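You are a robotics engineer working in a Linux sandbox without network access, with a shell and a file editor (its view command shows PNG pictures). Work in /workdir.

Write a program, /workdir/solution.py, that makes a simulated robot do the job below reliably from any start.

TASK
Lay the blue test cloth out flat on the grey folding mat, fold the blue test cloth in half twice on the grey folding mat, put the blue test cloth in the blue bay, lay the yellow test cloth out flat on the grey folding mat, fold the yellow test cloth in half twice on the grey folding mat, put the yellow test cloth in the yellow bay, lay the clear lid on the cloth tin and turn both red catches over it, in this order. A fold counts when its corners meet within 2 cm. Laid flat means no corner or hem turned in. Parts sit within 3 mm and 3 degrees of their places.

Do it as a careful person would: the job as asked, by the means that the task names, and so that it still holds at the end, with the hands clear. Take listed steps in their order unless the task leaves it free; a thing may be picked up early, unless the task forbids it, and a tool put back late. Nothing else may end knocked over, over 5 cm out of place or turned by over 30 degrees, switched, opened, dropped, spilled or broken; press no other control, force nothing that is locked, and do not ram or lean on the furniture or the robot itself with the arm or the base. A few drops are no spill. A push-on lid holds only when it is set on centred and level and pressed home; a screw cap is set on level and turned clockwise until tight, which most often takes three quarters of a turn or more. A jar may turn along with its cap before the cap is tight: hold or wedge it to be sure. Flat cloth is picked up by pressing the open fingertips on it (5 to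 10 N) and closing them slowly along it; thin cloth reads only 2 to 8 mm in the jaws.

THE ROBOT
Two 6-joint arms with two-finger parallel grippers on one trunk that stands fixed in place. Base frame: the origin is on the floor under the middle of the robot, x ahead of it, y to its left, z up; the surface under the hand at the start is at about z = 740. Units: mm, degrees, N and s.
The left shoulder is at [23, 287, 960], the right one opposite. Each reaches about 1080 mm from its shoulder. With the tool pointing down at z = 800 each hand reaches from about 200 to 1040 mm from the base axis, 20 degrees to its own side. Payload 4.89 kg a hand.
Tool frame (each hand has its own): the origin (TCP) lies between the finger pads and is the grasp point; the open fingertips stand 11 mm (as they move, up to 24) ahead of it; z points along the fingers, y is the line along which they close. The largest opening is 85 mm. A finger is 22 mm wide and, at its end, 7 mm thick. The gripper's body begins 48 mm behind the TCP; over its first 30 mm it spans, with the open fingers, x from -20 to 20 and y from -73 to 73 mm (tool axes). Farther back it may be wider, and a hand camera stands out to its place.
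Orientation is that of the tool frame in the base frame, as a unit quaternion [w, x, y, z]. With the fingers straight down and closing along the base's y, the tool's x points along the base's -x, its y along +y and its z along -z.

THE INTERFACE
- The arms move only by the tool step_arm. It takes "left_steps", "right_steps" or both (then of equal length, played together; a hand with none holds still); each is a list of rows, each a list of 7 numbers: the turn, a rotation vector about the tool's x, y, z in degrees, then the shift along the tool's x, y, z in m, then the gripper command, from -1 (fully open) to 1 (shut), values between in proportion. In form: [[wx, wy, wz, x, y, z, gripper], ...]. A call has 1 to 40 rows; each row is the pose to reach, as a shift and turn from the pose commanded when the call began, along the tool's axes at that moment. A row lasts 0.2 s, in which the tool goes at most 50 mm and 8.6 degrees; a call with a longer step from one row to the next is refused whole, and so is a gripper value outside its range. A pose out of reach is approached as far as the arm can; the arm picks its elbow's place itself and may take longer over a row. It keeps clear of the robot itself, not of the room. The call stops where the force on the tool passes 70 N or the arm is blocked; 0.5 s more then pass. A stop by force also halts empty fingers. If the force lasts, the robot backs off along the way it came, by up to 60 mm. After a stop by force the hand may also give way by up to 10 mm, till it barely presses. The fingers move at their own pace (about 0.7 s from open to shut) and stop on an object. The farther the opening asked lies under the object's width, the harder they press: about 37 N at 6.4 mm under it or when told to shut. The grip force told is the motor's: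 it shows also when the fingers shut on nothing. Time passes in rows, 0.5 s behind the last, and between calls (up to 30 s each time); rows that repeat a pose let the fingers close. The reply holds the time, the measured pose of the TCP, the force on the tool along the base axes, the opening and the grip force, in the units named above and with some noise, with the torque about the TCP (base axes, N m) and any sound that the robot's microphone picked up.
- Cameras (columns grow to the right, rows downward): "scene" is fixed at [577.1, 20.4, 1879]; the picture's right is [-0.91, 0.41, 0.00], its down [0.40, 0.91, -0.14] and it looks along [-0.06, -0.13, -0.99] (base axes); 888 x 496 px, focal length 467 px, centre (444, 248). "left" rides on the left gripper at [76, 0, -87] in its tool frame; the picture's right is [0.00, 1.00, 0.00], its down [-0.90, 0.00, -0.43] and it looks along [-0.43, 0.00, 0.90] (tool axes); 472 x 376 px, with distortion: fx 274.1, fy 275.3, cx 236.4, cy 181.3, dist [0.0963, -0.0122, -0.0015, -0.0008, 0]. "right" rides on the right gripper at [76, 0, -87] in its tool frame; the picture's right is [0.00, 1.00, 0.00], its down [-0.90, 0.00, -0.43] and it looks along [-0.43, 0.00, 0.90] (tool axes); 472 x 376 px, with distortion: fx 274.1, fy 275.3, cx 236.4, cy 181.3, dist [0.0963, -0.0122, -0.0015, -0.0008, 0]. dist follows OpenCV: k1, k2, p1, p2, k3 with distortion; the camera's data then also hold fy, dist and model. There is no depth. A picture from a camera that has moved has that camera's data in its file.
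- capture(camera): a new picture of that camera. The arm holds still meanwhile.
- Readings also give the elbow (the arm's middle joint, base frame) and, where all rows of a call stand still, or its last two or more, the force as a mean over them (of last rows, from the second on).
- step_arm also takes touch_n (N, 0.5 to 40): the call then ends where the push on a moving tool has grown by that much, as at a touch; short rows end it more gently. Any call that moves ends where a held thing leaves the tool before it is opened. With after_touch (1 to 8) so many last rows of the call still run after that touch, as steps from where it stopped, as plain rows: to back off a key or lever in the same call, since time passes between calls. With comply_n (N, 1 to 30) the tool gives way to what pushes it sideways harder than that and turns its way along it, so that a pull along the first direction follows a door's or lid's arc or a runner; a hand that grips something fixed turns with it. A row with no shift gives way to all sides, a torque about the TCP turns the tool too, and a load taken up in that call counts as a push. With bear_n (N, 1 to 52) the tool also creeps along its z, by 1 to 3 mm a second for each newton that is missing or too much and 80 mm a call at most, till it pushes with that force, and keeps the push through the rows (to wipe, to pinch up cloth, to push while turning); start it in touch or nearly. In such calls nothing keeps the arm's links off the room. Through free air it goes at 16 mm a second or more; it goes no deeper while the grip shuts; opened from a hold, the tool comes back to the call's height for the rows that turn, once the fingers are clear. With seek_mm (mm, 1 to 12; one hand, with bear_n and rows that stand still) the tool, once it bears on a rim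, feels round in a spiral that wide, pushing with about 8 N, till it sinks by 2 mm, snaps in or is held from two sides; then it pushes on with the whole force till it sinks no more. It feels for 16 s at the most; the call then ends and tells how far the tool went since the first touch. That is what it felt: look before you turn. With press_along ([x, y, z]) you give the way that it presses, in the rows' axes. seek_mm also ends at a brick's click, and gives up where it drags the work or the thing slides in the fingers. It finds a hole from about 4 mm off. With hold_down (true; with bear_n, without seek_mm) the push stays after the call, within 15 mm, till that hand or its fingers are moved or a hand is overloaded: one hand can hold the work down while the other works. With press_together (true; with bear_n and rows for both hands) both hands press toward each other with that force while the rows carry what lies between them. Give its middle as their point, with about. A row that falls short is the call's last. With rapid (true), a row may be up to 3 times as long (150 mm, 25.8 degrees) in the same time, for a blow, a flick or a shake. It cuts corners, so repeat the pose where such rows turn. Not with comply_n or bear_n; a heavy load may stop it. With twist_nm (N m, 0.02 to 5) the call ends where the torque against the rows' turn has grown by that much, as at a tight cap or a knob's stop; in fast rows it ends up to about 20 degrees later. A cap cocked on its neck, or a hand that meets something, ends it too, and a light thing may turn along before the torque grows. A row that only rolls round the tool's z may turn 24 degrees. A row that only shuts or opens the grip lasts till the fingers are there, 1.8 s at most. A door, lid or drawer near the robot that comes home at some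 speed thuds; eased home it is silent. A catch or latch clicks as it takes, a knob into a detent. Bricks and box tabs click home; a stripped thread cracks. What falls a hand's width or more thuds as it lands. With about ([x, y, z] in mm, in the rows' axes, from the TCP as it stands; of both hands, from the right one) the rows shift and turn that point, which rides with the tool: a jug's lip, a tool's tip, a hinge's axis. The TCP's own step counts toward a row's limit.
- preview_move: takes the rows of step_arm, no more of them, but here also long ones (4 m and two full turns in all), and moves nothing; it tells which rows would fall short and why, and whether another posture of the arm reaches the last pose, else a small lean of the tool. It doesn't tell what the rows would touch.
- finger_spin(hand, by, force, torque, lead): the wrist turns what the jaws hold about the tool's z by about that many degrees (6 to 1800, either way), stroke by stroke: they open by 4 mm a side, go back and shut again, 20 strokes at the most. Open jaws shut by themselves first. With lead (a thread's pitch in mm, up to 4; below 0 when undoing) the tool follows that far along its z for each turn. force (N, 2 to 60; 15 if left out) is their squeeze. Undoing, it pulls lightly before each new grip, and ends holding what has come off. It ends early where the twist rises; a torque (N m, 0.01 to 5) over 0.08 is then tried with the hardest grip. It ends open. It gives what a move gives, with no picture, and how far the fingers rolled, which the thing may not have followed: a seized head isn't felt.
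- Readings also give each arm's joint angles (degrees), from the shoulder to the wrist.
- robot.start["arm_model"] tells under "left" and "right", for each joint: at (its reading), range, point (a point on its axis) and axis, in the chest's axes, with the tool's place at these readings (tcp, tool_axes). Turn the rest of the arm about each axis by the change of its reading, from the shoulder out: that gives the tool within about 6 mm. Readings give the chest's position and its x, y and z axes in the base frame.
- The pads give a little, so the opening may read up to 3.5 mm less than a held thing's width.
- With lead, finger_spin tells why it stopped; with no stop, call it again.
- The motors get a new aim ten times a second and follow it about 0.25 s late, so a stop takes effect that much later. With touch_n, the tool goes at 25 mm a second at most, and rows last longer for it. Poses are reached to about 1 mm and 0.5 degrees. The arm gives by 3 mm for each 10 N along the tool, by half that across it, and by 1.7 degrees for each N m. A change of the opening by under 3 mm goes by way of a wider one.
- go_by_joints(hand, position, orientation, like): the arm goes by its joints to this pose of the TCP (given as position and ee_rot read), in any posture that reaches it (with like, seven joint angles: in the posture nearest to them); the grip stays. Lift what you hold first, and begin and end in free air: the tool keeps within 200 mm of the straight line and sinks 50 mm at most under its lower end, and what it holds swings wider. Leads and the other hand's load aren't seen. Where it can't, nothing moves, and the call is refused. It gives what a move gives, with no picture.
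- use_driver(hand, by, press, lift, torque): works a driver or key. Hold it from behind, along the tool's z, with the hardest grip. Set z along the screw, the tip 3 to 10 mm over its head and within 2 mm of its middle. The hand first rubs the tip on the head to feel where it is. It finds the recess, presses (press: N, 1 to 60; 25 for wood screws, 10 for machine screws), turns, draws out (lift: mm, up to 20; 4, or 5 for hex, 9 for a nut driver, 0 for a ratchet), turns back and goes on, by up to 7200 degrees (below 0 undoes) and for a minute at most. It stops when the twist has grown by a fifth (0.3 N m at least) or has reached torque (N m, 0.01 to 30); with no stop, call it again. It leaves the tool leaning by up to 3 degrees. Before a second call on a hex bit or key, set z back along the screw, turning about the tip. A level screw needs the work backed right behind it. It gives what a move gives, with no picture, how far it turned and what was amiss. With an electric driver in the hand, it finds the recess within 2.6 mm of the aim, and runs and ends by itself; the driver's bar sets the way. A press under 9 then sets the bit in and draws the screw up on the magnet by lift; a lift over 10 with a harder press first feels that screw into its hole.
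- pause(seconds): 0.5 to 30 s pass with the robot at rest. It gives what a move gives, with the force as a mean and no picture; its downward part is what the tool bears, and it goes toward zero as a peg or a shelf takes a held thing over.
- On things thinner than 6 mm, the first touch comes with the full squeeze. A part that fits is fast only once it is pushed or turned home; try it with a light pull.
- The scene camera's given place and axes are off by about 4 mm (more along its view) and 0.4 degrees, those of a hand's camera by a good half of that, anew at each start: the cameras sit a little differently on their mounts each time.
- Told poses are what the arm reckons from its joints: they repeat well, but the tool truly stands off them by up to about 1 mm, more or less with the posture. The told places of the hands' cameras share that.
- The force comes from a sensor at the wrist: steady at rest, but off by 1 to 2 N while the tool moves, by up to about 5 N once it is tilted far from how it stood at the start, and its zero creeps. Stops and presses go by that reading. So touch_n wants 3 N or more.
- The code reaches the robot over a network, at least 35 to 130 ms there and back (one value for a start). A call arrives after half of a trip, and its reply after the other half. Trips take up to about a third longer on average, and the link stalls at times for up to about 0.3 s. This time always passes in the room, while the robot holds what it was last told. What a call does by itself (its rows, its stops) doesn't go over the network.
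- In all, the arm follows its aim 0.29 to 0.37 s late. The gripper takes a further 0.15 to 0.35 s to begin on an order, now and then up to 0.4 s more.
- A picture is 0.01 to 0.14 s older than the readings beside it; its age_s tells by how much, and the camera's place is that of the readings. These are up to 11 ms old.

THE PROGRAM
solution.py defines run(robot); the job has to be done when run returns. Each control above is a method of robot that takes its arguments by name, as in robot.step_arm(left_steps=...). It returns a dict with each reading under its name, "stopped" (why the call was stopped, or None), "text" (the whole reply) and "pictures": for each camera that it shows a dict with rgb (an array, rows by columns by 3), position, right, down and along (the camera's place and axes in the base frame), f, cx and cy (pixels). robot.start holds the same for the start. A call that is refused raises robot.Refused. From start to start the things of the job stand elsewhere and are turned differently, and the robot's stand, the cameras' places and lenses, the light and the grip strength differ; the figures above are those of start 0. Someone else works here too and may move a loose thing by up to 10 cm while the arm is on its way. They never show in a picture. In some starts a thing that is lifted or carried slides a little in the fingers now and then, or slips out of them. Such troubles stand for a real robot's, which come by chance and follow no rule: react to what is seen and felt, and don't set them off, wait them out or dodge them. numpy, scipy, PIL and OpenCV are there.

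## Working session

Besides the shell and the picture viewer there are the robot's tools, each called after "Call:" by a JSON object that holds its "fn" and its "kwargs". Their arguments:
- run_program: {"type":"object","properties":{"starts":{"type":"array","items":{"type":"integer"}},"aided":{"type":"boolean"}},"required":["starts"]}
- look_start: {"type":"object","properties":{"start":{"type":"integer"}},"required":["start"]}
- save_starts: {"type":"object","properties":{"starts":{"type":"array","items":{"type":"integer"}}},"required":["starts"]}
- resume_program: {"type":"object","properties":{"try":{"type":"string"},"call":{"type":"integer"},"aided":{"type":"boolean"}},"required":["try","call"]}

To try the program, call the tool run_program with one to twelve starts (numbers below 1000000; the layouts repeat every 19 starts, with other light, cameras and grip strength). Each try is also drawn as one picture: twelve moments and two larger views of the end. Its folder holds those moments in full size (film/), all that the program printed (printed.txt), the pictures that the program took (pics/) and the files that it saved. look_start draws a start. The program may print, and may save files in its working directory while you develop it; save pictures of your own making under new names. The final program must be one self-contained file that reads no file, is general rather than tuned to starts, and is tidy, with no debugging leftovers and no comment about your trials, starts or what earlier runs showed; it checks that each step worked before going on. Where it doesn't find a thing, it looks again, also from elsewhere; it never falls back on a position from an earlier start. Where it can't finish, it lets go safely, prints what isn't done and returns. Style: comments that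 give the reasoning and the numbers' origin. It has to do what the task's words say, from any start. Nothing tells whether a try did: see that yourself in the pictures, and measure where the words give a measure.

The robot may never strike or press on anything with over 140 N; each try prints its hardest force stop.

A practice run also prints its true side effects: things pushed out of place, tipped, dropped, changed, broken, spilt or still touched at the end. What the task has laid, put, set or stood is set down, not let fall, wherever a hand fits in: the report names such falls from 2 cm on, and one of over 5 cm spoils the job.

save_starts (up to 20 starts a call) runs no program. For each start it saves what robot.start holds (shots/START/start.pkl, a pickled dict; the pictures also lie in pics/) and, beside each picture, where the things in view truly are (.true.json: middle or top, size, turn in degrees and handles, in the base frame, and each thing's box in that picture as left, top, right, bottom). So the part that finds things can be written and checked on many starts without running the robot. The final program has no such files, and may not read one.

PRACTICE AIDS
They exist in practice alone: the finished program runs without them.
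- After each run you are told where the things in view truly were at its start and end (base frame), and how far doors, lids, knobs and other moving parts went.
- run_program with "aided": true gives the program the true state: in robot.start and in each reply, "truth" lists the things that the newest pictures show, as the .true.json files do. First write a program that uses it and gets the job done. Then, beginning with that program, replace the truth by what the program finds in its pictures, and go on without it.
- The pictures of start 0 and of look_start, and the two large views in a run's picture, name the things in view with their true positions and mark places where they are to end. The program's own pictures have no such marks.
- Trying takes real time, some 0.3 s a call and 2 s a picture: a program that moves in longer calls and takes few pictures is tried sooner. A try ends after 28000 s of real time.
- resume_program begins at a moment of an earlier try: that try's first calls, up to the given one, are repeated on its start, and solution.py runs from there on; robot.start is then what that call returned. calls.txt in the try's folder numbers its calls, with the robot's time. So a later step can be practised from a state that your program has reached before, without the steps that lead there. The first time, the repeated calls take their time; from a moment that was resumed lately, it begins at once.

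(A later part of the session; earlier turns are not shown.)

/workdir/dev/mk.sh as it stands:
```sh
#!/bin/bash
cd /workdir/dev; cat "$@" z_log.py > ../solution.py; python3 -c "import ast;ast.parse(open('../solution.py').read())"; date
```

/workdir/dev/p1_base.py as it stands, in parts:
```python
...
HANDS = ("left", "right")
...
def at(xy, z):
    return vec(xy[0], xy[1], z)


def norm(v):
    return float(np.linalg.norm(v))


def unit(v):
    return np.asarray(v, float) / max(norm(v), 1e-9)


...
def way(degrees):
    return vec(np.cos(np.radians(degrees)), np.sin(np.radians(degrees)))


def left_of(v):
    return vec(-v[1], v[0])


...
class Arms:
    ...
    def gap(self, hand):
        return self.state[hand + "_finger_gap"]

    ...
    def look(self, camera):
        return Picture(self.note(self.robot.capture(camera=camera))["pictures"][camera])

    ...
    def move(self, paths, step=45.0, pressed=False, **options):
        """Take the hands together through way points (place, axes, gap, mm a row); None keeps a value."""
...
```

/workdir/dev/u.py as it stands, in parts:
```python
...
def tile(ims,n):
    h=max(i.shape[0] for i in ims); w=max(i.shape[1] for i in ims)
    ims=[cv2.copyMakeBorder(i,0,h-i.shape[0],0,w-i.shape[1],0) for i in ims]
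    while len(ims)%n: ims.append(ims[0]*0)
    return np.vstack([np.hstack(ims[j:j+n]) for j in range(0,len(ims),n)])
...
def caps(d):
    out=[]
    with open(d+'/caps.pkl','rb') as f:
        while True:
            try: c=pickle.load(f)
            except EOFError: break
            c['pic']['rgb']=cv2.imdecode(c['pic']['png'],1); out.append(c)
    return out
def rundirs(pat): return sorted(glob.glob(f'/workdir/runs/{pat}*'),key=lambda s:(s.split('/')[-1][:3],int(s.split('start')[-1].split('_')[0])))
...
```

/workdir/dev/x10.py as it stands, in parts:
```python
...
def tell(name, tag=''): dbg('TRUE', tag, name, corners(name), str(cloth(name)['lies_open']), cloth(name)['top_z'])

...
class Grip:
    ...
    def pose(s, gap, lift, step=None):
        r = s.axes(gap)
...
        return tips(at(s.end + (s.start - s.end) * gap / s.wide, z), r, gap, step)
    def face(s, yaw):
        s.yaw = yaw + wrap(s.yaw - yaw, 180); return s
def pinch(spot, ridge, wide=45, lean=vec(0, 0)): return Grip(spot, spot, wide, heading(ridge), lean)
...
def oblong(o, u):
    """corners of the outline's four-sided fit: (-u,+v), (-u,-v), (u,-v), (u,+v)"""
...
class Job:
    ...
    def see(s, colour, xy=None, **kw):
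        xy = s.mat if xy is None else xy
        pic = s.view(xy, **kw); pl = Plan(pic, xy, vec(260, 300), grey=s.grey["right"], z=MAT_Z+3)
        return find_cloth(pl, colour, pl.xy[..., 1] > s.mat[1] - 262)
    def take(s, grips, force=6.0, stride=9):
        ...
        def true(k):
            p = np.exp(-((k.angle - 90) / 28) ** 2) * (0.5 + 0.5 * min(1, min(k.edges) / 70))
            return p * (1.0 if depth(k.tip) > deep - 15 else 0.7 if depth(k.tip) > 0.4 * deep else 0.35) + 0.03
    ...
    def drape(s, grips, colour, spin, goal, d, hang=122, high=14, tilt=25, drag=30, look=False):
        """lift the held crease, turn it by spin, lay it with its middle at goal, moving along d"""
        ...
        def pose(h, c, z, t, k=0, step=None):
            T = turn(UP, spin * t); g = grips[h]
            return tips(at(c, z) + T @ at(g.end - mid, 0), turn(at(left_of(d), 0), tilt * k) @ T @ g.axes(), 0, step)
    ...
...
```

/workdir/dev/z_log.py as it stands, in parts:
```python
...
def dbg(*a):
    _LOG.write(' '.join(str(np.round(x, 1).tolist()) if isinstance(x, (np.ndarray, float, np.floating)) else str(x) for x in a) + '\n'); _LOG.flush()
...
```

```bash
cd /workdir/dev; cat x10.py; cat e10.py
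```

```text
def cloth(name): return TRUTH[name + ' test cloth']
def corners(name): return np.array(cloth(name)['own_corners'])
def tell(name, tag=''): dbg('TRUE', tag, name, corners(name), str(cloth(name)['lies_open']), cloth(name)['top_z'])

def tips(place, axes, gap, step=None):
    """The way point that puts the fingertips, not the TCP, at this place."""
    return place - axes[:, 2] * tip_length(gap), axes, gap, step

class Grip:
    """Fingers start `wide` apart round `start` and meet at `end`."""
    def __init__(s, start, end, wide, yaw, lean=vec(0, 0), step=0.0):
        s.start, s.end, s.wide, s.yaw, s.lean, s.step, s.press = start, end, wide, wrap(yaw, 180), lean, step, 1.5
        s.floor = MAT_Z
    def axes(s, gap=0): return down(s.yaw, s.lean + unit(s.end - s.start) * np.degrees(s.step / (max(gap, 16) + 7)))
    def pose(s, gap, lift, step=None):
        r = s.axes(gap)
        z = s.floor + lift + 11 * abs(r[2, 0]) + (gap / 2 + 5) * abs(r[2, 1])
        return tips(at(s.end + (s.start - s.end) * gap / s.wide, z), r, gap, step)
    def face(s, yaw):
        s.yaw = yaw + wrap(s.yaw - yaw, 180); return s
def pinch(spot, ridge, wide=45, lean=vec(0, 0)): return Grip(spot, spot, wide, heading(ridge), lean)
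def plough(rim, inward, depth=39, margin=12, step=1.5):
    return Grip(rim + inward * (depth - margin) / 2, rim + inward * depth, depth + margin, heading(inward) + 90, step=step)
def grey_of(pic, mat):
    pl = Plan(pic, mat, vec(175, 230), mm=4); ok = pl.seen & (np.hypot(pl.red, pl.blue) < 0.25)
    return np.median(pl.rgb[ok], 0)
def oblong(o, u):
    """corners of the outline's four-sided fit: (-u,+v), (-u,-v), (u,-v), (u,+v)"""
    (cx, cy), (w, h), ang = cv2.minAreaRect(o.points.astype(np.float32))
    u = way(heading(u) + wrap(ang - heading(u), 90)); c = vec(cx, cy)
    v = left_of(u); lines = []
    for n, t in ((-u, v), (-v, u), (u, v), (v, u)):
        d = (o.points - c) @ n; s_ = (o.points - c) @ t
        sel = (d > 0.7 * d.max()) & (np.abs(s_) < 0.75 * np.abs(s_).max())
        k = np.polyfit(s_[sel], d[sel], 1); lines.append((n - k[0] * t, k[1]))
    return np.array([c + np.linalg.solve([lines[i - 1][0], lines[i][0]], [lines[i - 1][1], lines[i][1]]) for i in range(4)])

class Job:
    spy = None
    def __init__(s, robot):
        s.arms = Arms(robot); s.robot = robot; s.grey = {}
        if 'grey folding mat' not in TRUTH: s.arms.look('scene')
        s.mat = np.array(TRUTH['grey folding mat']['top'][:2])
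        s.rng = np.random.default_rng(int(abs(s.arms.pos('right').sum() * 100) + 1000 * robot.start.get('pictures', {}).get('scene', {}).get('f', 0)))
    def park(s, h): return (at(s.mat + vec(-120, SIDE[h]*340), 1020), down(0), None)
    def view(s, xy, height=460, lean=-10):
        a = s.arms; axes = down(0, vec(lean, 0))
        cam = at(xy, MAT_Z) - height / np.cos(np.radians(16+lean)) * (down(0, vec(lean+16, 0))[:, 2])
        tcp = cam - axes @ vec(76, 0, -87)
        a.move({'right': [(tcp, axes, 85)], 'left': [s.park('left')]})
        pic = a.look('right')
        if 'right' not in s.grey: s.grey['right'] = grey_of(pic, s.mat)
        return pic
    def see(s, colour, xy=None, **kw):
        xy = s.mat if xy is None else xy
        pic = s.view(xy, **kw); pl = Plan(pic, xy, vec(260, 300), grey=s.grey["right"], z=MAT_Z+3)
        return find_cloth(pl, colour, pl.xy[..., 1] > s.mat[1] - 262)
    def take(s, grips, force=6.0, stride=9):
        a = s.arms
        for g in grips.values():
            if np.any(np.abs(g.start - s.mat) > (183, 238)): g.floor = TABLE_Z
        if not a.move({h: [g.pose(g.wide, 80), g.pose(g.wide, 25), ()] for h, g in grips.items()}): dbg('short'); return False
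        zero = {h: a.force(h)[2] for h in grips}
        for k in range(4):
            if not a.move({h: [g.pose(g.wide, -g.press, 9), (), ()] for h, g in grips.items()}, pressed=k > 0): return False
            felt = {h: a.force(h)[2] - zero[h] for h in grips}
            for h, g in grips.items(): g.press += 2.0 if felt[h] < 1 else (force - felt[h]) / 3.0
            if min(felt.values()) >= 1: break
        n = int(round(max(g.wide for g in grips.values()) / stride))
        shares = list(np.linspace(1, 0, n + 1)) + [0]
        for k in range(5):
            if a.play({h: [g.pose(g.wide * t0, -g.press * (0.5 + 0.5 * min(1, 3 * t0)))[:2] + (g.wide * t1,) for t0, t1 in zip(shares, shares[1:])] for h, g in grips.items()}, pressed=True): break
            now = max(a.gap(h) / g.wide for h, g in grips.items())
            shares = [now] + [t for t in shares if t < now - 0.07 or t == 0]
        if s.spy: a.look('scene'); tell(s.spy, 'shut')
        a.move({h: [g.pose(0, 20, 12)] for h, g in grips.items()}, pressed=True)
        if s.spy: [a.look(h) for h in grips]; tell(s.spy, 'up')
        dbg('GRIP', *[a.gap(h) for h in grips], 'press', *[g.press for g in grips.values()])
        return all(a.gap(h) > 1.0 for h in grips)
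    def release(s, hands, onward=vec(0, 0), gap=28):
        a = s.arms
        a.move({h: [(None, None, gap), (), (a.pos(h) + at(onward * 30, 20), None, None, 20), (a.pos(h) + at(onward * 30, 70),)] for h in hands})
    def fetch(s, colour):
        a = s.arms
        if not s.grey: s.view(s.mat)
        for k in range(4):
            c = np.array(cloth(colour)['centre'][:2])
            o = s.see(colour, c, lean=10, height=380)
            k = min(o.corners, key=lambda k: abs(k.angle - 85) + 0.1 * norm(k.tip - vec(60, -420)) + 15 * s.rng.random() + 5 * max(0, norm(k.tip - vec(60, -420)) - 880))
            g = plough(k.tip, k.inward, 42)
            if s.take({'right': g}): break
            s.release(['right'])
        m = s.mat
        a.move({'right': [(at(g.end - vec(60, 0), 950),), (at(m + vec(30, 230), 1130), down(0)), (), (), tips(at(m + vec(0, -170), 765), down(0, vec(0, 20)), 0, 35)]})
        held = [a.pos('right')[:2]]
        s.release(['right'], vec(0, -1))
        return held
    def spread(s, o, pair, kind='B', depth=39, tilt=25, high=28, back=0, wide=60):
        a = s.arms; m = s.mat
        l, r = sorted(pair, key=lambda k: -k.tip[1] + 0.15 * k.tip[0])
        sense = 1 if cross(l.tip - r.tip, o.centre - r.tip) > 0 else -1
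        e = unit(l.tip - r.tip); n = sense * left_of(e)
        if kind == 'E': grips = {'left': plough(l.tip - 10 * e, n, depth), 'right': plough(r.tip + 10 * e, n, depth)}
        elif kind == 'S': grips = {h: pinch(k.tip + depth * k.inward, k.inward, wide) for h, k in zip(HANDS, (l, r))}
        else: grips = {'left': plough(l.tip, l.inward, depth), 'right': plough(r.tip, r.inward, depth)}
        pts = {h: g.end for h, g in grips.items()}
        rho = wrap(90 - heading(pts['left'] - pts['right']))
        mid = (pts['left'] + pts['right']) / 2; w = norm(pts['left'] - pts['right']) / 2
        best = None
        for fl in (-180, 0, 180):
            for fr in (-180, 0, 180):
                y = {'left': grips['left'].yaw + fl, 'right': grips['right'].yaw + fr}
                cam = {h: pts[h] - 85 * way(y[h]) for h in HANDS}
                gap_ = min(norm(cam['left'] - cam['right']) + 20, norm(cam['left'] - pts['right']), norm(cam['right'] - pts['left']))
                ext = max(max(SIDE[h] * v - 130, -SIDE[h] * v - 172) for h in HANDS for v in (y[h], y[h] + rho))
                cost = sum(abs(y[h] + rho / 2) for h in HANDS) + 8 * max(0, 140 - gap_) + 50 * max(0, ext)
                if best is None or cost < best[0]: best = cost, y
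        yaw = best[1]
        for h in HANDS: grips[h].yaw = yaw[h]
        dbg('PAIR', l.tip, r.tip, 'ang', l.angle, r.angle, 'rho', rho, 'sense', sense)
        if not s.take(grips):
            s.release(HANDS); return None
        x0 = max(m[0] - 220, 250) if sense > 0 else min(m[0] + 190, 745)
        goal = vec(x0, m[1] + 20)
        path = {h: [] for h in HANDS}
        for t, z in ((0.0, 850), (0.15, 950), (0.4, 1020), (0.7, 1045), (1, 1045)):
            for h in HANDS:
                path[h].append((at(mid + t * (goal - mid) + SIDE[h] * (w - 4) * way(90 - rho * (1 - t)), z), down(yaw[h] + rho * t)))
        if not a.move(path): dbg('short hang')
        for k in range(3):
            if a.force('right')[1] - a.force('left')[1] > 1.5 or min(a.gap(h) for h in HANDS) < 1: break
            if a.move({h: [(at(goal + vec(0, SIDE[h] * 180), 1045), None, None, 3.5)] for h in HANDS}, touch_n=3.0): break
        w = (a.pos('left')[1] - a.pos('right')[1]) / 2
        pull = (a.force('right')[1] - a.force('left')[1]) / 2
        dbg('WIDTH', 2 * w, pull, a.gap('left'), a.gap('right'))
        w -= min(6, 1 + pull * 1.2)
        x1 = m[0] + sense * (135 - depth - 0.3 * high)
        y = lambda h: goal[1] + SIDE[h] * w
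        ax = lambda h, t: down(yaw[h] + rho, vec(-sense * tilt * t, 0))
        if not a.move({h: [tips(vec(x0, y(h), 1000), ax(h, 0), 0), tips(vec(x1 - sense * 40, y(h), 800), ax(h, 1), 0, 35), tips(vec(x1, y(h), 777), ax(h, 1), 0, 20), tips(vec(x1 - sense * back, y(h), 742 + high), ax(h, 1), 0, 12)] for h in HANDS}): dbg('short lay')
        held = [vec(x1, y(h)) for h in HANDS]
        s.release(HANDS, vec(sense, 0) * (kind != 'S'), 28 if kind != 'S' else 40)
        return held
    def choose(s, o, held):
        ks = o.corners
        def depth(p):
            return norm(p - held[0]) if len(held) == 1 else abs(cross(unit(held[1] - held[0]), p - held[0]))
        deep = max(depth(k.tip) for k in ks)
        def true(k):
            p = np.exp(-((k.angle - 90) / 28) ** 2) * (0.5 + 0.5 * min(1, min(k.edges) / 70))
            return p * (1.0 if depth(k.tip) > deep - 15 else 0.7 if depth(k.tip) > 0.4 * deep else 0.35) + 0.03
        best = None
        for i, p in enumerate(ks):
            for q in ks[:i]:
                d = norm(p.tip + 36 * p.inward - q.tip - 36 * q.inward)
                if d < 115 or d > 400: continue
                n = len(o.points); gapn = abs(p.index - q.index); arc = 2 * min(gapn, n - gapn)
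                v = true(p) * true(q) * (1 if d < 245 else 0.25) * (1 if arc < 310 else 0.5) * np.exp(0.3 * s.rng.normal())
                if best is None or v > best[0]: best = v, (p, q)
        return best[1] if best else None
    def drape(s, grips, colour, spin, goal, d, hang=122, high=14, tilt=25, drag=30, look=False):
        """lift the held crease, turn it by spin, lay it with its middle at goal, moving along d"""
        a = s.arms
        mid = np.mean([g.end for g in grips.values()], 0)
        def pose(h, c, z, t, k=0, step=None):
            T = turn(UP, spin * t); g = grips[h]
            return tips(at(c, z) + T @ at(g.end - mid, 0), turn(at(left_of(d), 0), tilt * k) @ T @ g.axes(), 0, step)
        top = MAT_Z + hang + 30
        start = goal - d * (hang + drag)
        ok = a.move({h: [pose(h, mid, MAT_Z + hang * 0.7, 0, 0, 25), pose(h, mid, top, 0, 0, 25)] for h in grips})
        for cam in (look or ['scene']): a.look(cam)
        tell(colour, 'hang'); dbg('GAPS', *[a.gap(h) for h in grips])
        ok = a.move({h: [pose(h, start, top, 1, 0, 30), (), pose(h, goal - d * 50, MAT_Z + high + 18, 1, .8, 25), pose(h, goal, MAT_Z + high, 1, 1, 18)] for h in grips})
        if not ok: dbg('short drape')
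        s.release(list(grips), d, 24)
    def fold1(s, o, colour, spin=45, wide=45, inset=12, force=6, shift=6, **kw):
        q = oblong(o, vec(1, 0)); L, R = (q[0] + q[3]) / 2, (q[1] + q[2]) / 2; e = unit(L - R); yaw = heading(e); L = L - shift * left_of(e); R = R - shift * left_of(e)
        grips = {'left': pinch(L - inset * e, e, wide).face(-90), 'right': pinch(R + inset * e, e, wide).face(90)}
        dbg('FOLD1', q)
        if not s.take(grips, force, 7):
            s.release(HANDS); return False
        d = -way(spin)
        s.drape(grips, colour, spin - (yaw - 90), s.mat + d * 55, d, **kw)
        return True
    def fold2(s, o, colour, kind='P', wide=45, depth=39, force=6, step=4.5):
        q = oblong(o, way(45)); R, L = (q[0] + q[1]) / 2, (q[3] + q[2]) / 2; e = unit(L - R)
        dbg('FOLD2', q)
        if kind == 'P': grips = {'left': plough(L, -e, depth, step=step).face(-45), 'right': pinch(R + 14 * e, e, wide, e * 8).face(45)}
        else: grips = {'left': pinch(L - 12 * e, e, wide, -e * 3).face(-135), 'right': pinch(R + 14 * e, e, wide, e * 8).face(45)}
        if not s.take(grips, force, 7):
            s.release(HANDS); return False
        d = -left_of(e)
        s.drape(grips, colour, 0, s.mat + d * 60, d, look=['right'])
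        return True
    def carry(s, o, colour, kind='P', depth=39, tilt=28):
        a = s.arms
        q = oblong(o, way(-45)); rim = (q[2] + q[3]) / 2; d = left_of(unit(q[2] - q[3])); d *= np.sign(d @ way(-45))
        size = norm(rim - (q[0] + q[1]) / 2); dbg('CARRY', q)
        if kind == 'P': g = plough(rim, -d, depth, step=7).face(45); lead = depth
        else: g = pinch(rim - 14 * d, d, 45).face(-45); lead = 14
        if not s.take({'right': g}, 6, 7):
            s.release(['right']); return False
        bay = np.array(TRUTH[colour + ' bay']['top'][:2]); spin = -90 - heading(d)
        T = lambda xy, z, t, st=None, k=1: tips(at(xy, z), down(g.yaw + spin * k, vec(0, -t)), 0, st)
        L = size - lead
        a.move({'right': [T(g.end - d * 20, 800, 0, 20, 0), T(g.end - d * 50, 765 + L, 0, 25, 0)]}); a.look('scene'); tell(colour, 'hang')
        y = lambda v: bay + vec(0, v)
        end = -size / 2 + lead - 4
        ok = a.move({'right': [T(y(125), 768 + L, 0, 30), (), T(y(20), 812, tilt * .7, 20), T(y(end + 12), 785, tilt, 15), T(y(end), 764, tilt, 12)]})
        if not ok: dbg('short bay')
        p = a.pos('right')
        a.move({'right': [(None, None, 24), (), (p + vec(0, 0, 30), None, None, 12), (p + vec(0, 60, 150),)]})
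        a.move({'right': [(at(bay + vec(-100, 110), 1000), down(0, vec(0, -20)), 85)]}); a.look('right'); tell(colour, 'bay')
        return True
def run(robot):
    j = Job(robot); a = j.arms
    a.look('right'); colour = 'blue'
    o = j.see(colour); tell(colour, 'it')
    j.fold1(o, colour)
    o = j.see(colour); tell(colour, 'fold1'); j.spy = colour
    j.fold2(o, colour, 'P', 45, depth=42, force=7)
    o = j.see(colour); tell(colour, 'fold2')
```

```bash
cd /workdir/dev; cat raw.py; cat allv.py; cat u.py; ls ../runs | tail -12; grep -E "TRUE|GRIP|FOLD" ../runs/019*/log.txt ../runs/018*/log.txt ../runs/017*/log.txt | cut -c1-220; python3 -c "
import json;d=json.load(open('../shots/0/pics/000_scene.true.json'));
for t in (d['things'] if isinstance(d,dict) else d):
    if 'blue test' in t['name']: print(t)
print({k:v for k,v in d.items() if k!='things'} if isinstance(d,dict) else '')"
```

```text
import sys
from u import *
ims=[]; sel=[int(x) for x in sys.argv[2:]]
for d in rundirs(sys.argv[1]):
    for c in caps(d):
        if sel and c['n'] not in sel: continue
        im=c['pic']['rgb'][:,:,::-1].astype(np.float32); im=np.clip(im*200/np.percentile(im,98),0,255).astype(np.uint8).copy()
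        cv2.putText(im,str(c['n'])+c['camera'],(4,14),0,.5,(0,0,255),1); ims.append(im)
cv2.imwrite('v/s.jpg',tile(ims,3),[1,88])
import sys
from u import *
ims=[]
for d in rundirs(sys.argv[1]):
    for c in caps(d):
        if c['camera']=='scene' or (len(sys.argv)>2 and c['n']<int(sys.argv[2])): continue
        ims.append(clothview(c,None,half=180,s=.9,label=d.split('/')[-1]+' '+str(c['n'])))
cv2.imwrite('v/s.jpg',tile(ims,4),[1,88])
import cv2,numpy as np,pickle,json
def project(p,P):
    P=np.asarray(P,float); d=P-np.asarray(p['position'])
    z=d@np.asarray(p['along']); x=d@np.asarray(p['right'])/z; y=d@np.asarray(p['down'])/z
    if 'dist' in p:
        k1,k2,p1,p2,k3=p['dist']; r2=np.minimum(x*x+y*y,3); g=1+k1*r2+k2*r2*r2+k3*r2**3
        x,y=x*g+2*p1*x*y+p2*(r2+2*x*x),y*g+p1*(r2+2*y*y)+2*p2*x*y
    u=p['cx']+p['f']*x; v=p['cy']+p.get('fy',p['f'])*y
    return np.stack([np.where(z>0,u,-1e4),np.where(z>0,v,-1e4)],-1)
def ortho(p,x0,x1,y0,y1,z,s=1.0,grid=0):
    xs=np.arange(x1,x0,-s); ys=np.arange(y1,y0,-s)
    X,Y=np.meshgrid(xs,ys,indexing='ij')
    uv=project(p,np.stack([X,Y,np.full_like(X,z,dtype=float)],-1)).astype(np.float32)
    im=cv2.remap(np.ascontiguousarray(p['rgb'][:,:,::-1]),uv[...,0],uv[...,1],cv2.INTER_CUBIC)
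    if grid:
        for x in range(int(np.ceil(x0/grid))*grid,int(x1),grid):
            r=int((x1-x)/s); cv2.line(im,(0,r),(12,r),(0,0,255)); cv2.putText(im,str(x),(14,r+4),0,.4,(0,255,255))
            for y in range(int(np.ceil(y0/grid))*grid,int(y1),grid):
                c=int((y1-y)/s); cv2.circle(im,(c,r),1,(0,0,255),-1)
        for y in range(int(np.ceil(y0/grid))*grid,int(y1),grid):
            c=int((y1-y)/s); cv2.line(im,(c,0),(c,12),(0,0,255)); cv2.putText(im,str(y),(c-12,24),0,.4,(0,255,255))
    return im
def loadpic(path):
    p=json.load(open(path[:-4]+'.json')); p['rgb']=cv2.imread(path)[:,:,::-1].copy(); return p
def tile(ims,n):
    h=max(i.shape[0] for i in ims); w=max(i.shape[1] for i in ims)
    ims=[cv2.copyMakeBorder(i,0,h-i.shape[0],0,w-i.shape[1],0) for i in ims]
    while len(ims)%n: ims.append(ims[0]*0)
    return np.vstack([np.hstack(ims[j:j+n]) for j in range(0,len(ims),n)])
import glob
def caps(d):
    out=[]
    with open(d+'/caps.pkl','rb') as f:
        while True:
            try: c=pickle.load(f)
            except EOFError: break
            c['pic']['rgb']=cv2.imdecode(c['pic']['png'],1); out.append(c)
    return out
def rundirs(pat): return sorted(glob.glob(f'/workdir/runs/{pat}*'),key=lambda s:(s.split('/')[-1][:3],int(s.split('start')[-1].split('_')[0])))
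def clothview(c,name=None,half=190,s=1.3,label='',z=745):
    ts=[t for n,t in c['truth'].items() if 'test cloth' in n and (name is None or name in n)]
    if not ts: return np.zeros((10,10,3),np.uint8)
    t=min(ts,key=lambda t:t['centre'][0])
    x,y,_=t['centre']
    im=ortho(c['pic'],x-half,x+half,y-half,y+half,z,s)
    for k,o in enumerate(t['own_corners']):
        q=(int((y+half-o[1])/s),int((x+half-o[0])/s)); cv2.circle(im,q,2,(0,0,255),-1); cv2.putText(im,f'{k}:{int(o[2]-742)}',q,0,.4,(255,255,255))
    cv2.putText(im,label,(4,14),0,.5,(0,0,255),1)
    return im
009_start38
009_start41
010_start24
011_start34
012_start34
013_start34
014_start24
015_start24
016_start24
017_start34
018_start34
019_start34
../runs/019_start34/log.txt:TRUE it blue [[404.0, 67.0, 747.0], [412.0, -195.0, 752.0], [668.0, -198.0, 751.0], [670.0, 60.0, 753.0]] 1.0 758.0
../runs/019_start34/log.txt:FOLD1 [[405.0, 69.9], [406.5, -203.8], [670.0, -199.2], [675.0, 73.3]]
../runs/019_start34/log.txt:GRIP 2.3 2.1 press 0.9 1.0
../runs/019_start34/log.txt:TRUE hang blue [[532.0, 70.0, 777.0], [514.0, -185.0, 790.0], [527.0, -201.0, 783.0], [561.0, 60.0, 776.0]] 0.12 907.0
../runs/019_start34/log.txt:TRUE fold1 blue [[491.0, 58.0, 743.0], [660.0, -132.0, 742.0], [684.0, -135.0, 743.0], [497.0, 54.0, 754.0]] 0.52 761.0
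../runs/019_start34/log.txt:FOLD2 [[399.2, -34.7], [596.6, -229.6], [690.5, -131.8], [495.3, 62.4]]
../runs/019_start34/log.txt:TRUE shut blue [[486.0, 47.0, 743.0], [660.0, -134.0, 743.0], [670.0, -144.0, 754.0], [493.0, 40.0, 753.0]] 0.44 760.0
../runs/019_start34/log.txt:TRUE up blue [[485.0, 43.0, 743.0], [660.0, -134.0, 743.0], [667.0, -142.0, 752.0], [492.0, 36.0, 751.0]] 0.44 779.0
../runs/019_start34/log.txt:GRIP 5.5 2.3 press 3.0 3.3
../runs/019_start34/log.txt:TRUE hang blue [[571.0, -11.0, 805.0], [619.0, -69.0, 824.0], [631.0, -81.0, 818.0], [556.0, 6.0, 818.0]] 0.17 910.0
../runs/019_start34/log.txt:TRUE fold2 blue [[551.0, 8.0, 744.0], [611.0, -32.0, 753.0], [615.0, -23.0, 743.0], [553.0, -2.0, 759.0]] 0.26 782.0
../runs/018_start34/log.txt:TRUE it blue [[404.0, 67.0, 747.0], [412.0, -195.0, 752.0], [668.0, -198.0, 751.0], [670.0, 60.0, 753.0]] 1.0 758.0
../runs/018_start34/log.txt:FOLD1 [[405.0, 69.9], [406.5, -203.8], [670.0, -199.2], [675.1, 73.3]]
../runs/018_start34/log.txt:GRIP 2.1 2.1 press 1.3 1.9
../runs/018_start34/log.txt:TRUE hang blue [[519.0, 65.0, 777.0], [526.0, -194.0, 781.0], [540.0, -203.0, 779.0], [551.0, 60.0, 774.0]] 0.1 908.0
../runs/018_start34/log.txt:TRUE fold1 blue [[488.0, 44.0, 743.0], [666.0, -137.0, 743.0], [685.0, -133.0, 750.0], [498.0, 52.0, 759.0]] 0.51 759.0
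../runs/018_start34/log.txt:FOLD2 [[399.3, -35.2], [594.5, -231.6], [691.7, -133.3], [494.6, 57.7]]
../runs/018_start34/log.txt:TRUE shut blue [[484.0, 39.0, 743.0], [659.0, -147.0, 743.0], [660.0, -107.0, 743.0], [525.0, 27.0, 752.0]] 0.44 765.0
../runs/018_start34/log.txt:TRUE up blue [[481.0, 34.0, 743.0], [653.0, -148.0, 743.0], [656.0, -108.0, 743.0], [524.0, 23.0, 752.0]] 0.42 782.0
../runs/018_start34/log.txt:GRIP 2.8 3.2 press 1.8 2.6
../runs/018_start34/log.txt:TRUE hang blue [[493.0, -66.0, 743.0], [567.0, -81.0, 760.0], [600.0, -53.0, 793.0], [572.0, -31.0, 800.0]] 0.12 912.0
../runs/018_start34/log.txt:TRUE fold2 blue [[466.0, -48.0, 743.0], [494.0, -29.0, 751.0], [567.0, -23.0, 760.0], [552.0, -17.0, 768.0]] 0.31 768.0
../runs/017_start34/log.txt:TRUE it blue [[404.0, 67.0, 747.0], [412.0, -195.0, 752.0], [668.0, -198.0, 751.0], [670.0, 60.0, 753.0]] 1.0 758.0
../runs/017_start34/log.txt:FOLD1 [[405.0, 69.9], [406.5, -203.8], [670.0, -199.2], [675.0, 73.3]]
../runs/017_start34/log.txt:GRIP 2.1 2.1 press 1.2 1.4
../runs/017_start34/log.txt:TRUE hang blue [[525.0, 66.0, 777.0], [530.0, -193.0, 780.0], [545.0, -203.0, 779.0], [559.0, 56.0, 775.0]] 0.08 909.0
../runs/017_start34/log.txt:TRUE fold1 blue [[493.0, 54.0, 743.0], [666.0, -136.0, 743.0], [684.0, -133.0, 750.0], [495.0, 52.0, 753.0]] 0.5 760.0
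../runs/017_start34/log.txt:FOLD2 [[399.8, -37.6], [594.6, -232.3], [690.2, -133.7], [495.2, 57.7]]
../runs/017_start34/log.txt:GRIP 2.3 2.3 press 2.4 1.6
../runs/017_start34/log.txt:TRUE hang blue [[498.0, -63.0, 743.0], [555.0, -132.0, 743.0], [616.0, -62.0, 811.0], [570.0, -16.0, 810.0]] 0.16 910.0
../runs/017_start34/log.txt:TRUE fold2 blue [[495.0, -56.0, 742.0], [512.0, -73.0, 743.0], [615.0, -35.0, 743.0], [543.0, -3.0, 743.0]] 0.25 780.0
../runs/017_start34/log.txt:GRIP 2.8 press 2.5
../runs/017_start34/log.txt:TRUE hang blue [[501.0, -57.0, 743.0], [523.0, -75.0, 743.0], [601.0, -48.0, 788.0], [537.0, -19.0, 758.0]] 0.13 900.0
../runs/017_start34/log.txt:TRUE bay blue [[501.0, -354.0, 755.0], [496.0, -354.0, 755.0], [577.0, -426.0, 749.0], [532.0, -369.0, 752.0]] 0.26 791.0
{'name': 'blue test cloth', 'centre': [859.0, 57.0, 754.0], 'corners': [[976.0, 97.0, 756.0], [819.0, 130.0, 745.0], [733.0, 14.0, 741.0], [923.0, -62.0, 755.0]], 'top_z': 786.0, 'own_corners': [[763.0, 61.0, 741.0], [733.0, 14.0, 741.0], [908.0, -65.0, 764.0], [946.0, 132.0, 745.0]], 'lies_open': 0.4, 'box': [289, 339, 386, 424]}
{'time_s': 0.0}
```

```bash
cd /workdir/dev; cat > e11.py <<'EOF'
def fold2T(s, o, colour, wide=45, lift=55, regrip=14, force=6):
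    a = s.arms
    q = oblong(o, way(45)); R, L = (q[0] + q[1]) / 2, (q[3] + q[2]) / 2; e = unit(L - R)
    dbg('FOLD2', q)
    grips = {'left': pinch(L - 18 * e, e, wide, -e * 8).face(-135), 'right': pinch(R + 14 * e, e, wide, e * 8).face(45)}
    s.take(grips, force, 7)
    g = grips['left']
    a.move({h: [grips[h].pose(0, lift, 15)] for h in HANDS}); a.look('left'); tell(colour, 'tent')
    a.move({'left': [g.pose(64, lift), (), (), ()]}); a.look('left'); tell(colour, 'open')
    g.wide = 64
    a.move({'left': [g.pose(64, regrip, 15), ()]}); a.look('left')
    a.move({'left': [g.pose(w, regrip) for w in (52, 40, 28, 16, 8, 0, 0, 0)]}); a.look('left'); dbg('GRIP2', a.gap('left'), a.gap('right')); tell(colour, 'regrip')
    d = -left_of(e)
    s.drape(grips, colour, 0, s.mat + d * 60, d, look=['left'])
def run(robot):
    j = Job(robot); a = j.arms
    a.look('right'); colour = 'blue'
    o = j.see(colour); tell(colour, 'it')
    j.fold1(o, colour, shift=0)
    o = j.see(colour); tell(colour, 'fold1')
    fold2T(j, o, colour)
    o = j.see(colour); tell(colour, 'fold2')
EOF
./mk.sh p1_base.py p2_see.py x10.py e11.py
```

```text
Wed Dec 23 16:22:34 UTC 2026
```

Call:
{"fn": "resume_program", "kwargs": {"try": "009_start24", "call": 47, "aided": true}}

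```text
start 24: the program ran to its end; ended at 190 s after 31 calls; force stops 0; side effects: none; picture: runs/020_start24/film.png
truly, at the start (base frame, mm): blue test cloth middle [875.0, 34.0, 754.0], its own corners [[784.0, 32.0, 741.0], [775.0, -30.0, 741.0], [936.0, -93.0, 746.0], [994.0, 109.0, 748.0]], 40% lying open; grey folding mat top [545.0, -82.0, 742.0], turned -90.0 degrees; blue bay top [500.0, -442.0, 744.0], turned -90.0 degrees; yellow test cloth middle [836.0, -211.0, 755.0], its own corners [[810.0, -181.0, 741.0], [755.0, -236.0, 756.0], [874.0, -329.0, 741.0], [922.0, -182.0, 741.0]], 32% lying open; yellow bay top [680.0, -442.0, 744.0], turned -90.0 degrees; clear tin lid middle [616.0, 320.0, 757.0], turned -86.0 degrees; cloth tin middle [590.0, -442.0, 765.0], turned -90.0 degrees; front turn catch middle [398.0, -438.0, 800.0], turned to -0.0 degrees (shut 0.0, open 90.0); back turn catch middle [782.0, -438.0, 800.0], turned to 0.0 degrees (shut 0.0, open 90.0)
truly, at the end (base frame, mm): blue test cloth middle [562.0, -94.0, 752.0], its own corners [[565.0, -8.0, 743.0], [590.0, -70.0, 742.0], [595.0, -9.0, 746.0], [562.0, -8.0, 743.0]], 26% lying open; grey folding mat top [545.0, -82.0, 742.0], turned -90.0 degrees; blue bay top [500.0, -442.0, 744.0], turned -90.0 degrees; yellow test cloth middle [836.0, -211.0, 755.0], its own corners [[811.0, -181.0, 741.0], [755.0, -235.0, 755.0], [874.0, -329.0, 741.0], [922.0, -182.0, 741.0]], 32% lying open; yellow bay top [680.0, -442.0, 744.0], turned -90.0 degrees; clear tin lid middle [616.0, 320.0, 757.0], turned -86.0 degrees
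truly, parts that move: front turn catch turns from 0 (shut) to 90 (open) degrees: -0 at the start, -0 to -0 on the way, -0 at the end; back turn catch turns from 0 (shut) to 90 (open) degrees: 0 at the start, 0 to 0 on the way, 0 at the end
```

```bash
cd /workdir/dev; grep -E "TRUE|GRIP|FOLD|STOP|Error" ../runs/020*/log.txt | cut -c1-220; rm -f v/s.jpg; python3 raw.py 020
```

```text
TRUE it blue [[401.0, -211.0, 743.0], [666.0, -196.0, 749.0], [671.0, 66.0, 744.0], [405.0, 52.0, 760.0]] 1.0 760.0
FOLD1 [[396.2, 66.2], [398.9, -210.9], [676.5, -207.4], [669.3, 71.1]]
GRIP 2.0 2.0 press 1.2 1.6
TRUE hang blue [[533.0, -211.0, 778.0], [542.0, -201.0, 779.0], [546.0, 62.0, 774.0], [519.0, 55.0, 782.0]] 0.08 909.0
TRUE fold1 blue [[682.0, -145.0, 744.0], [675.0, -140.0, 749.0], [497.0, 56.0, 758.0], [493.0, 48.0, 743.0]] 0.51 758.0
FOLD2 [[401.1, -34.1], [595.8, -230.1], [695.8, -134.6], [497.2, 65.7]]
GRIP 2.0 1.6 press 1.9 1.8
TRUE tent blue [[660.0, -126.0, 743.0], [649.0, -118.0, 751.0], [528.0, 31.0, 753.0], [508.0, 34.0, 743.0]] 0.41 811.0
TRUE open blue [[656.0, -124.0, 743.0], [644.0, -115.0, 754.0], [531.0, 27.0, 752.0], [509.0, 33.0, 743.0]] 0.4 809.0
GRIP2 2.8 1.6
TRUE regrip blue [[653.0, -121.0, 743.0], [638.0, -102.0, 755.0], [544.0, 21.0, 750.0], [515.0, 26.0, 743.0]] 0.38 809.0
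TRUE hang blue [[584.0, -38.0, 782.0], [587.0, -42.0, 811.0], [573.0, -15.0, 814.0], [574.0, -51.0, 782.0]] 0.12 937.0
TRUE fold2 blue [[565.0, -8.0, 743.0], [590.0, -70.0, 742.0], [595.0, -9.0, 746.0], [562.0, -8.0, 743.0]] 0.26 770.0
```

View /workdir/dev/v/s.jpg

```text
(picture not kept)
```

```bash
cd /workdir/dev; cat > raw.py <<'EOF'
import sys,os
from u import *
ims=[]; sel=[int(x) for x in sys.argv[2:]]; Z=float(os.environ.get('Z',1))
for d in rundirs(sys.argv[1]):
    for c in caps(d):
        if (sel and c['n'] not in sel) or (c['camera']=='scene' and not sel): continue
        im=c['pic']['rgb'][:,:,::-1].astype(np.float32); im=np.clip(255*(im/np.percentile(im,98))**0.75*0.85,0,255).astype(np.uint8).copy()
        if Z>1:
            h,w=im.shape[:2]; cy=int(os.environ.get('CY',200)); im=cv2.resize(im[cy-int(h/Z/2):cy+int(h/Z/2),int(w/2-w/Z/2):int(w/2+w/Z/2)],(w,h),interpolation=cv2.INTER_CUBIC)
        cv2.putText(im,str(c['n'])+c['camera'],(4,14),0,.5,(0,0,255),1); ims.append(im)
cv2.imwrite('v/s.jpg',tile(ims,3),[1,88])
EOF
rm -f v/s.jpg; Z=2.2 python3 raw.py 020 19 21 23 25 27 31
```

```text
(no output)
```

View /workdir/dev/v/s.jpg

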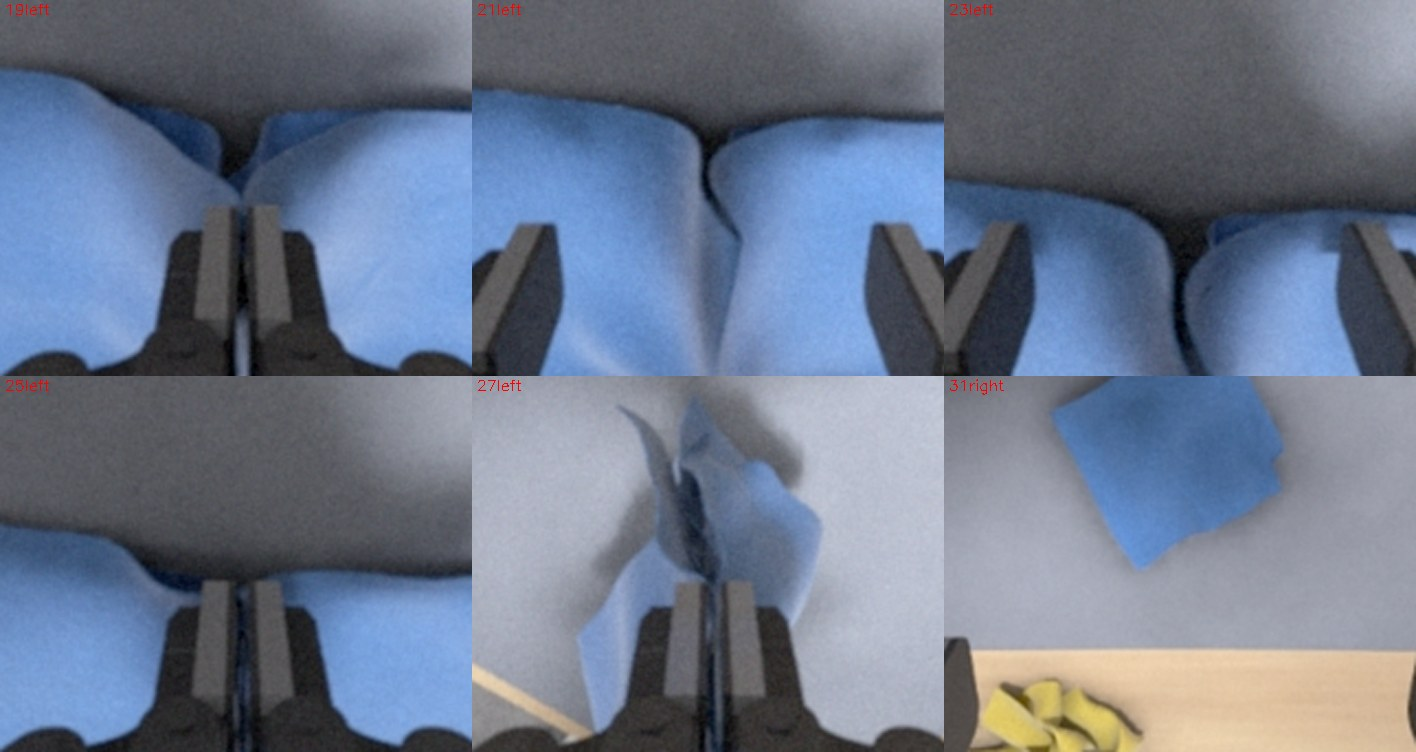

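```bash
cd /workdir/dev; cat > e11.py <<'EOF'
def fold2T(s, o, colour, wide=45, lift=45, force=6, along=42, lean=22):
    a = s.arms
    q = oblong(o, way(45)); R, L = (q[0] + q[1]) / 2, (q[3] + q[2]) / 2; e = unit(L - R); span = norm(L - R) - 14
    dbg('FOLD2', q)
    r = pinch(R + 14 * e, e, wide, e * 8).face(45)
    s.take({'right': r}, force, 7)
    top = lift + 18; run_ = np.sqrt(span ** 2 - top ** 2)
    g = pinch(r.end + e * run_ * (1 - along / span), e, 40, -e * lean).face(-135)
    a.move({'right': [r.pose(0, lift, 15)], 'left': [(g.pose(40, 100)[0] + at(e * 60, 0), *g.pose(40, 100)[1:])]}); a.look('left'); tell(colour, 'tent')
    a.move({'left': [g.pose(40, 45), g.pose(40, 3, 15), ()]}); a.look('left'); tell(colour, 'down')
    a.move({'left': [g.pose(w, 3) for w in (32, 24, 16, 8, 0, 0, 0)]}); a.look('left'); dbg('GRIP2', a.gap('left'), a.gap('right')); tell(colour, 'regrip')
    g2 = pinch(r.end + e * (span - along - 3), e, 40, -e * 0).face(-135)
    a.move({'left': [g2.pose(0, lift, 12)]}); a.look('left'); tell(colour, 'level')
    d = -left_of(e)
    s.drape({'left': g2, 'right': r}, colour, 0, s.mat + d * 60, d, look=['left'])
def run(robot):
    j = Job(robot); a = j.arms
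    colour = 'blue'
    o = j.see(colour); tell(colour, 'it')
    j.fold1(o, colour, shift=0)
    o = j.see(colour); tell(colour, 'fold1')
    fold2T(j, o, colour)
    o = j.see(colour); tell(colour, 'fold2')
EOF
./mk.sh p1_base.py p2_see.py x10.py e11.py
```

```text
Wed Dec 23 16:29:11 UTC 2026
```

Call:
{"fn": "resume_program", "kwargs": {"try": "009_start24", "call": 47, "aided": true}}

```text
start 24: the program ran to its end; ended at 175 s after 30 calls; force stops 0; side effects: none; picture: runs/021_start24/film.png
truly, at the start (base frame, mm): blue test cloth middle [875.0, 34.0, 754.0], its own corners [[784.0, 32.0, 741.0], [775.0, -30.0, 741.0], [936.0, -93.0, 746.0], [994.0, 109.0, 748.0]], 40% lying open; grey folding mat top [545.0, -82.0, 742.0], turned -90.0 degrees; blue bay top [500.0, -442.0, 744.0], turned -90.0 degrees; yellow test cloth middle [836.0, -211.0, 755.0], its own corners [[810.0, -181.0, 741.0], [755.0, -236.0, 756.0], [874.0, -329.0, 741.0], [922.0, -182.0, 741.0]], 32% lying open; yellow bay top [680.0, -442.0, 744.0], turned -90.0 degrees; clear tin lid middle [616.0, 320.0, 757.0], turned -86.0 degrees; cloth tin middle [590.0, -442.0, 765.0], turned -90.0 degrees; front turn catch middle [398.0, -438.0, 800.0], turned to -0.0 degrees (shut 0.0, open 90.0); back turn catch middle [782.0, -438.0, 800.0], turned to 0.0 degrees (shut 0.0, open 90.0)
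truly, at the end (base frame, mm): blue test cloth middle [511.0, -43.0, 762.0], its own corners [[577.0, -139.0, 744.0], [560.0, -57.0, 765.0], [575.0, 6.0, 743.0], [476.0, -20.0, 743.0]], 26% lying open; grey folding mat top [545.0, -82.0, 742.0], turned -90.0 degrees; blue bay top [500.0, -442.0, 744.0], turned -90.0 degrees; yellow test cloth middle [836.0, -211.0, 755.0], its own corners [[811.0, -181.0, 741.0], [755.0, -235.0, 755.0], [874.0, -329.0, 741.0], [922.0, -182.0, 741.0]], 32% lying open; yellow bay top [680.0, -442.0, 744.0], turned -90.0 degrees; clear tin lid middle [616.0, 320.0, 757.0], turned -86.0 degrees
truly, parts that move: front turn catch turns from 0 (shut) to 90 (open) degrees: -0 at the start, -0 to -0 on the way, -0 at the end; back turn catch turns from 0 (shut) to 90 (open) degrees: 0 at the start, 0 to 0 on the way, 0 at the end
```

```bash
cd /workdir/dev; grep -E "TRUE|GRIP|FOLD|STOP|Error|short" ../runs/021*/log.txt | cut -c1-220; rm -f v/s.jpg; python3 raw.py 021
```

```text
TRUE it blue [[401.0, -211.0, 743.0], [666.0, -196.0, 749.0], [671.0, 66.0, 744.0], [405.0, 52.0, 760.0]] 1.0 760.0
FOLD1 [[396.2, 66.0], [400.0, -210.8], [676.4, -207.5], [669.7, 71.1]]
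GRIP 2.0 2.0 press 2.1 1.5
TRUE hang blue [[536.0, -208.0, 775.0], [546.0, -200.0, 778.0], [544.0, 63.0, 774.0], [517.0, 56.0, 782.0]] 0.08 907.0
TRUE fold1 blue [[687.0, -139.0, 744.0], [677.0, -133.0, 755.0], [497.0, 57.0, 752.0], [497.0, 52.0, 743.0]] 0.52 755.0
FOLD2 [[401.9, -34.1], [599.3, -232.4], [695.1, -134.3], [497.9, 64.9]]
GRIP 0.8 press 1.7
TRUE tent blue [[679.0, -142.0, 744.0], [658.0, -134.0, 755.0], [501.0, 23.0, 749.0], [490.0, 42.0, 743.0]] 0.47 796.0
TRUE down blue [[679.0, -142.0, 744.0], [658.0, -134.0, 755.0], [500.0, 23.0, 749.0], [490.0, 42.0, 743.0]] 0.47 796.0
GRIP2 2.0 0.8
TRUE regrip blue [[679.0, -142.0, 744.0], [657.0, -135.0, 755.0], [523.0, 20.0, 747.0], [490.0, 42.0, 743.0]] 0.46 796.0
TRUE level blue [[679.0, -142.0, 744.0], [658.0, -134.0, 755.0], [547.0, 23.0, 750.0], [490.0, 42.0, 743.0]] 0.47 801.0
TRUE hang blue [[606.0, -159.0, 743.0], [581.0, -93.0, 759.0], [596.0, -18.0, 819.0], [477.0, -19.0, 743.0]] 0.23 907.0
[27 164s t=168.3] step_arm 16  l:[538.7, -28.4, 917.6] F[29.7, 13.1, -14.4] T[-0.83, 2.34] g2.0/41.2 r:[487.3, -100.1, 920.6] F[-30.4, -14.4, 14.2] T[2.01, -3.06] g0.8/43.3 | right hand out of reach, approached as far as
short drape
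[28 169s t=170.6] step_arm 6  l:[558.7, -48.4, 948.3] F[32.4, 16.6, -11.9] T[-1.03, 2.76] g24.0/0.0 r:[509.7, -120.5, 951.0] F[-32.8, -17.5, 11.8] T[1.95, -3.27] g24.0/0.0 | left hand out of reach, approached as far as t
TRUE fold2 blue [[577.0, -139.0, 744.0], [560.0, -57.0, 765.0], [575.0, 6.0, 743.0], [476.0, -20.0, 743.0]] 0.26 822.0
```

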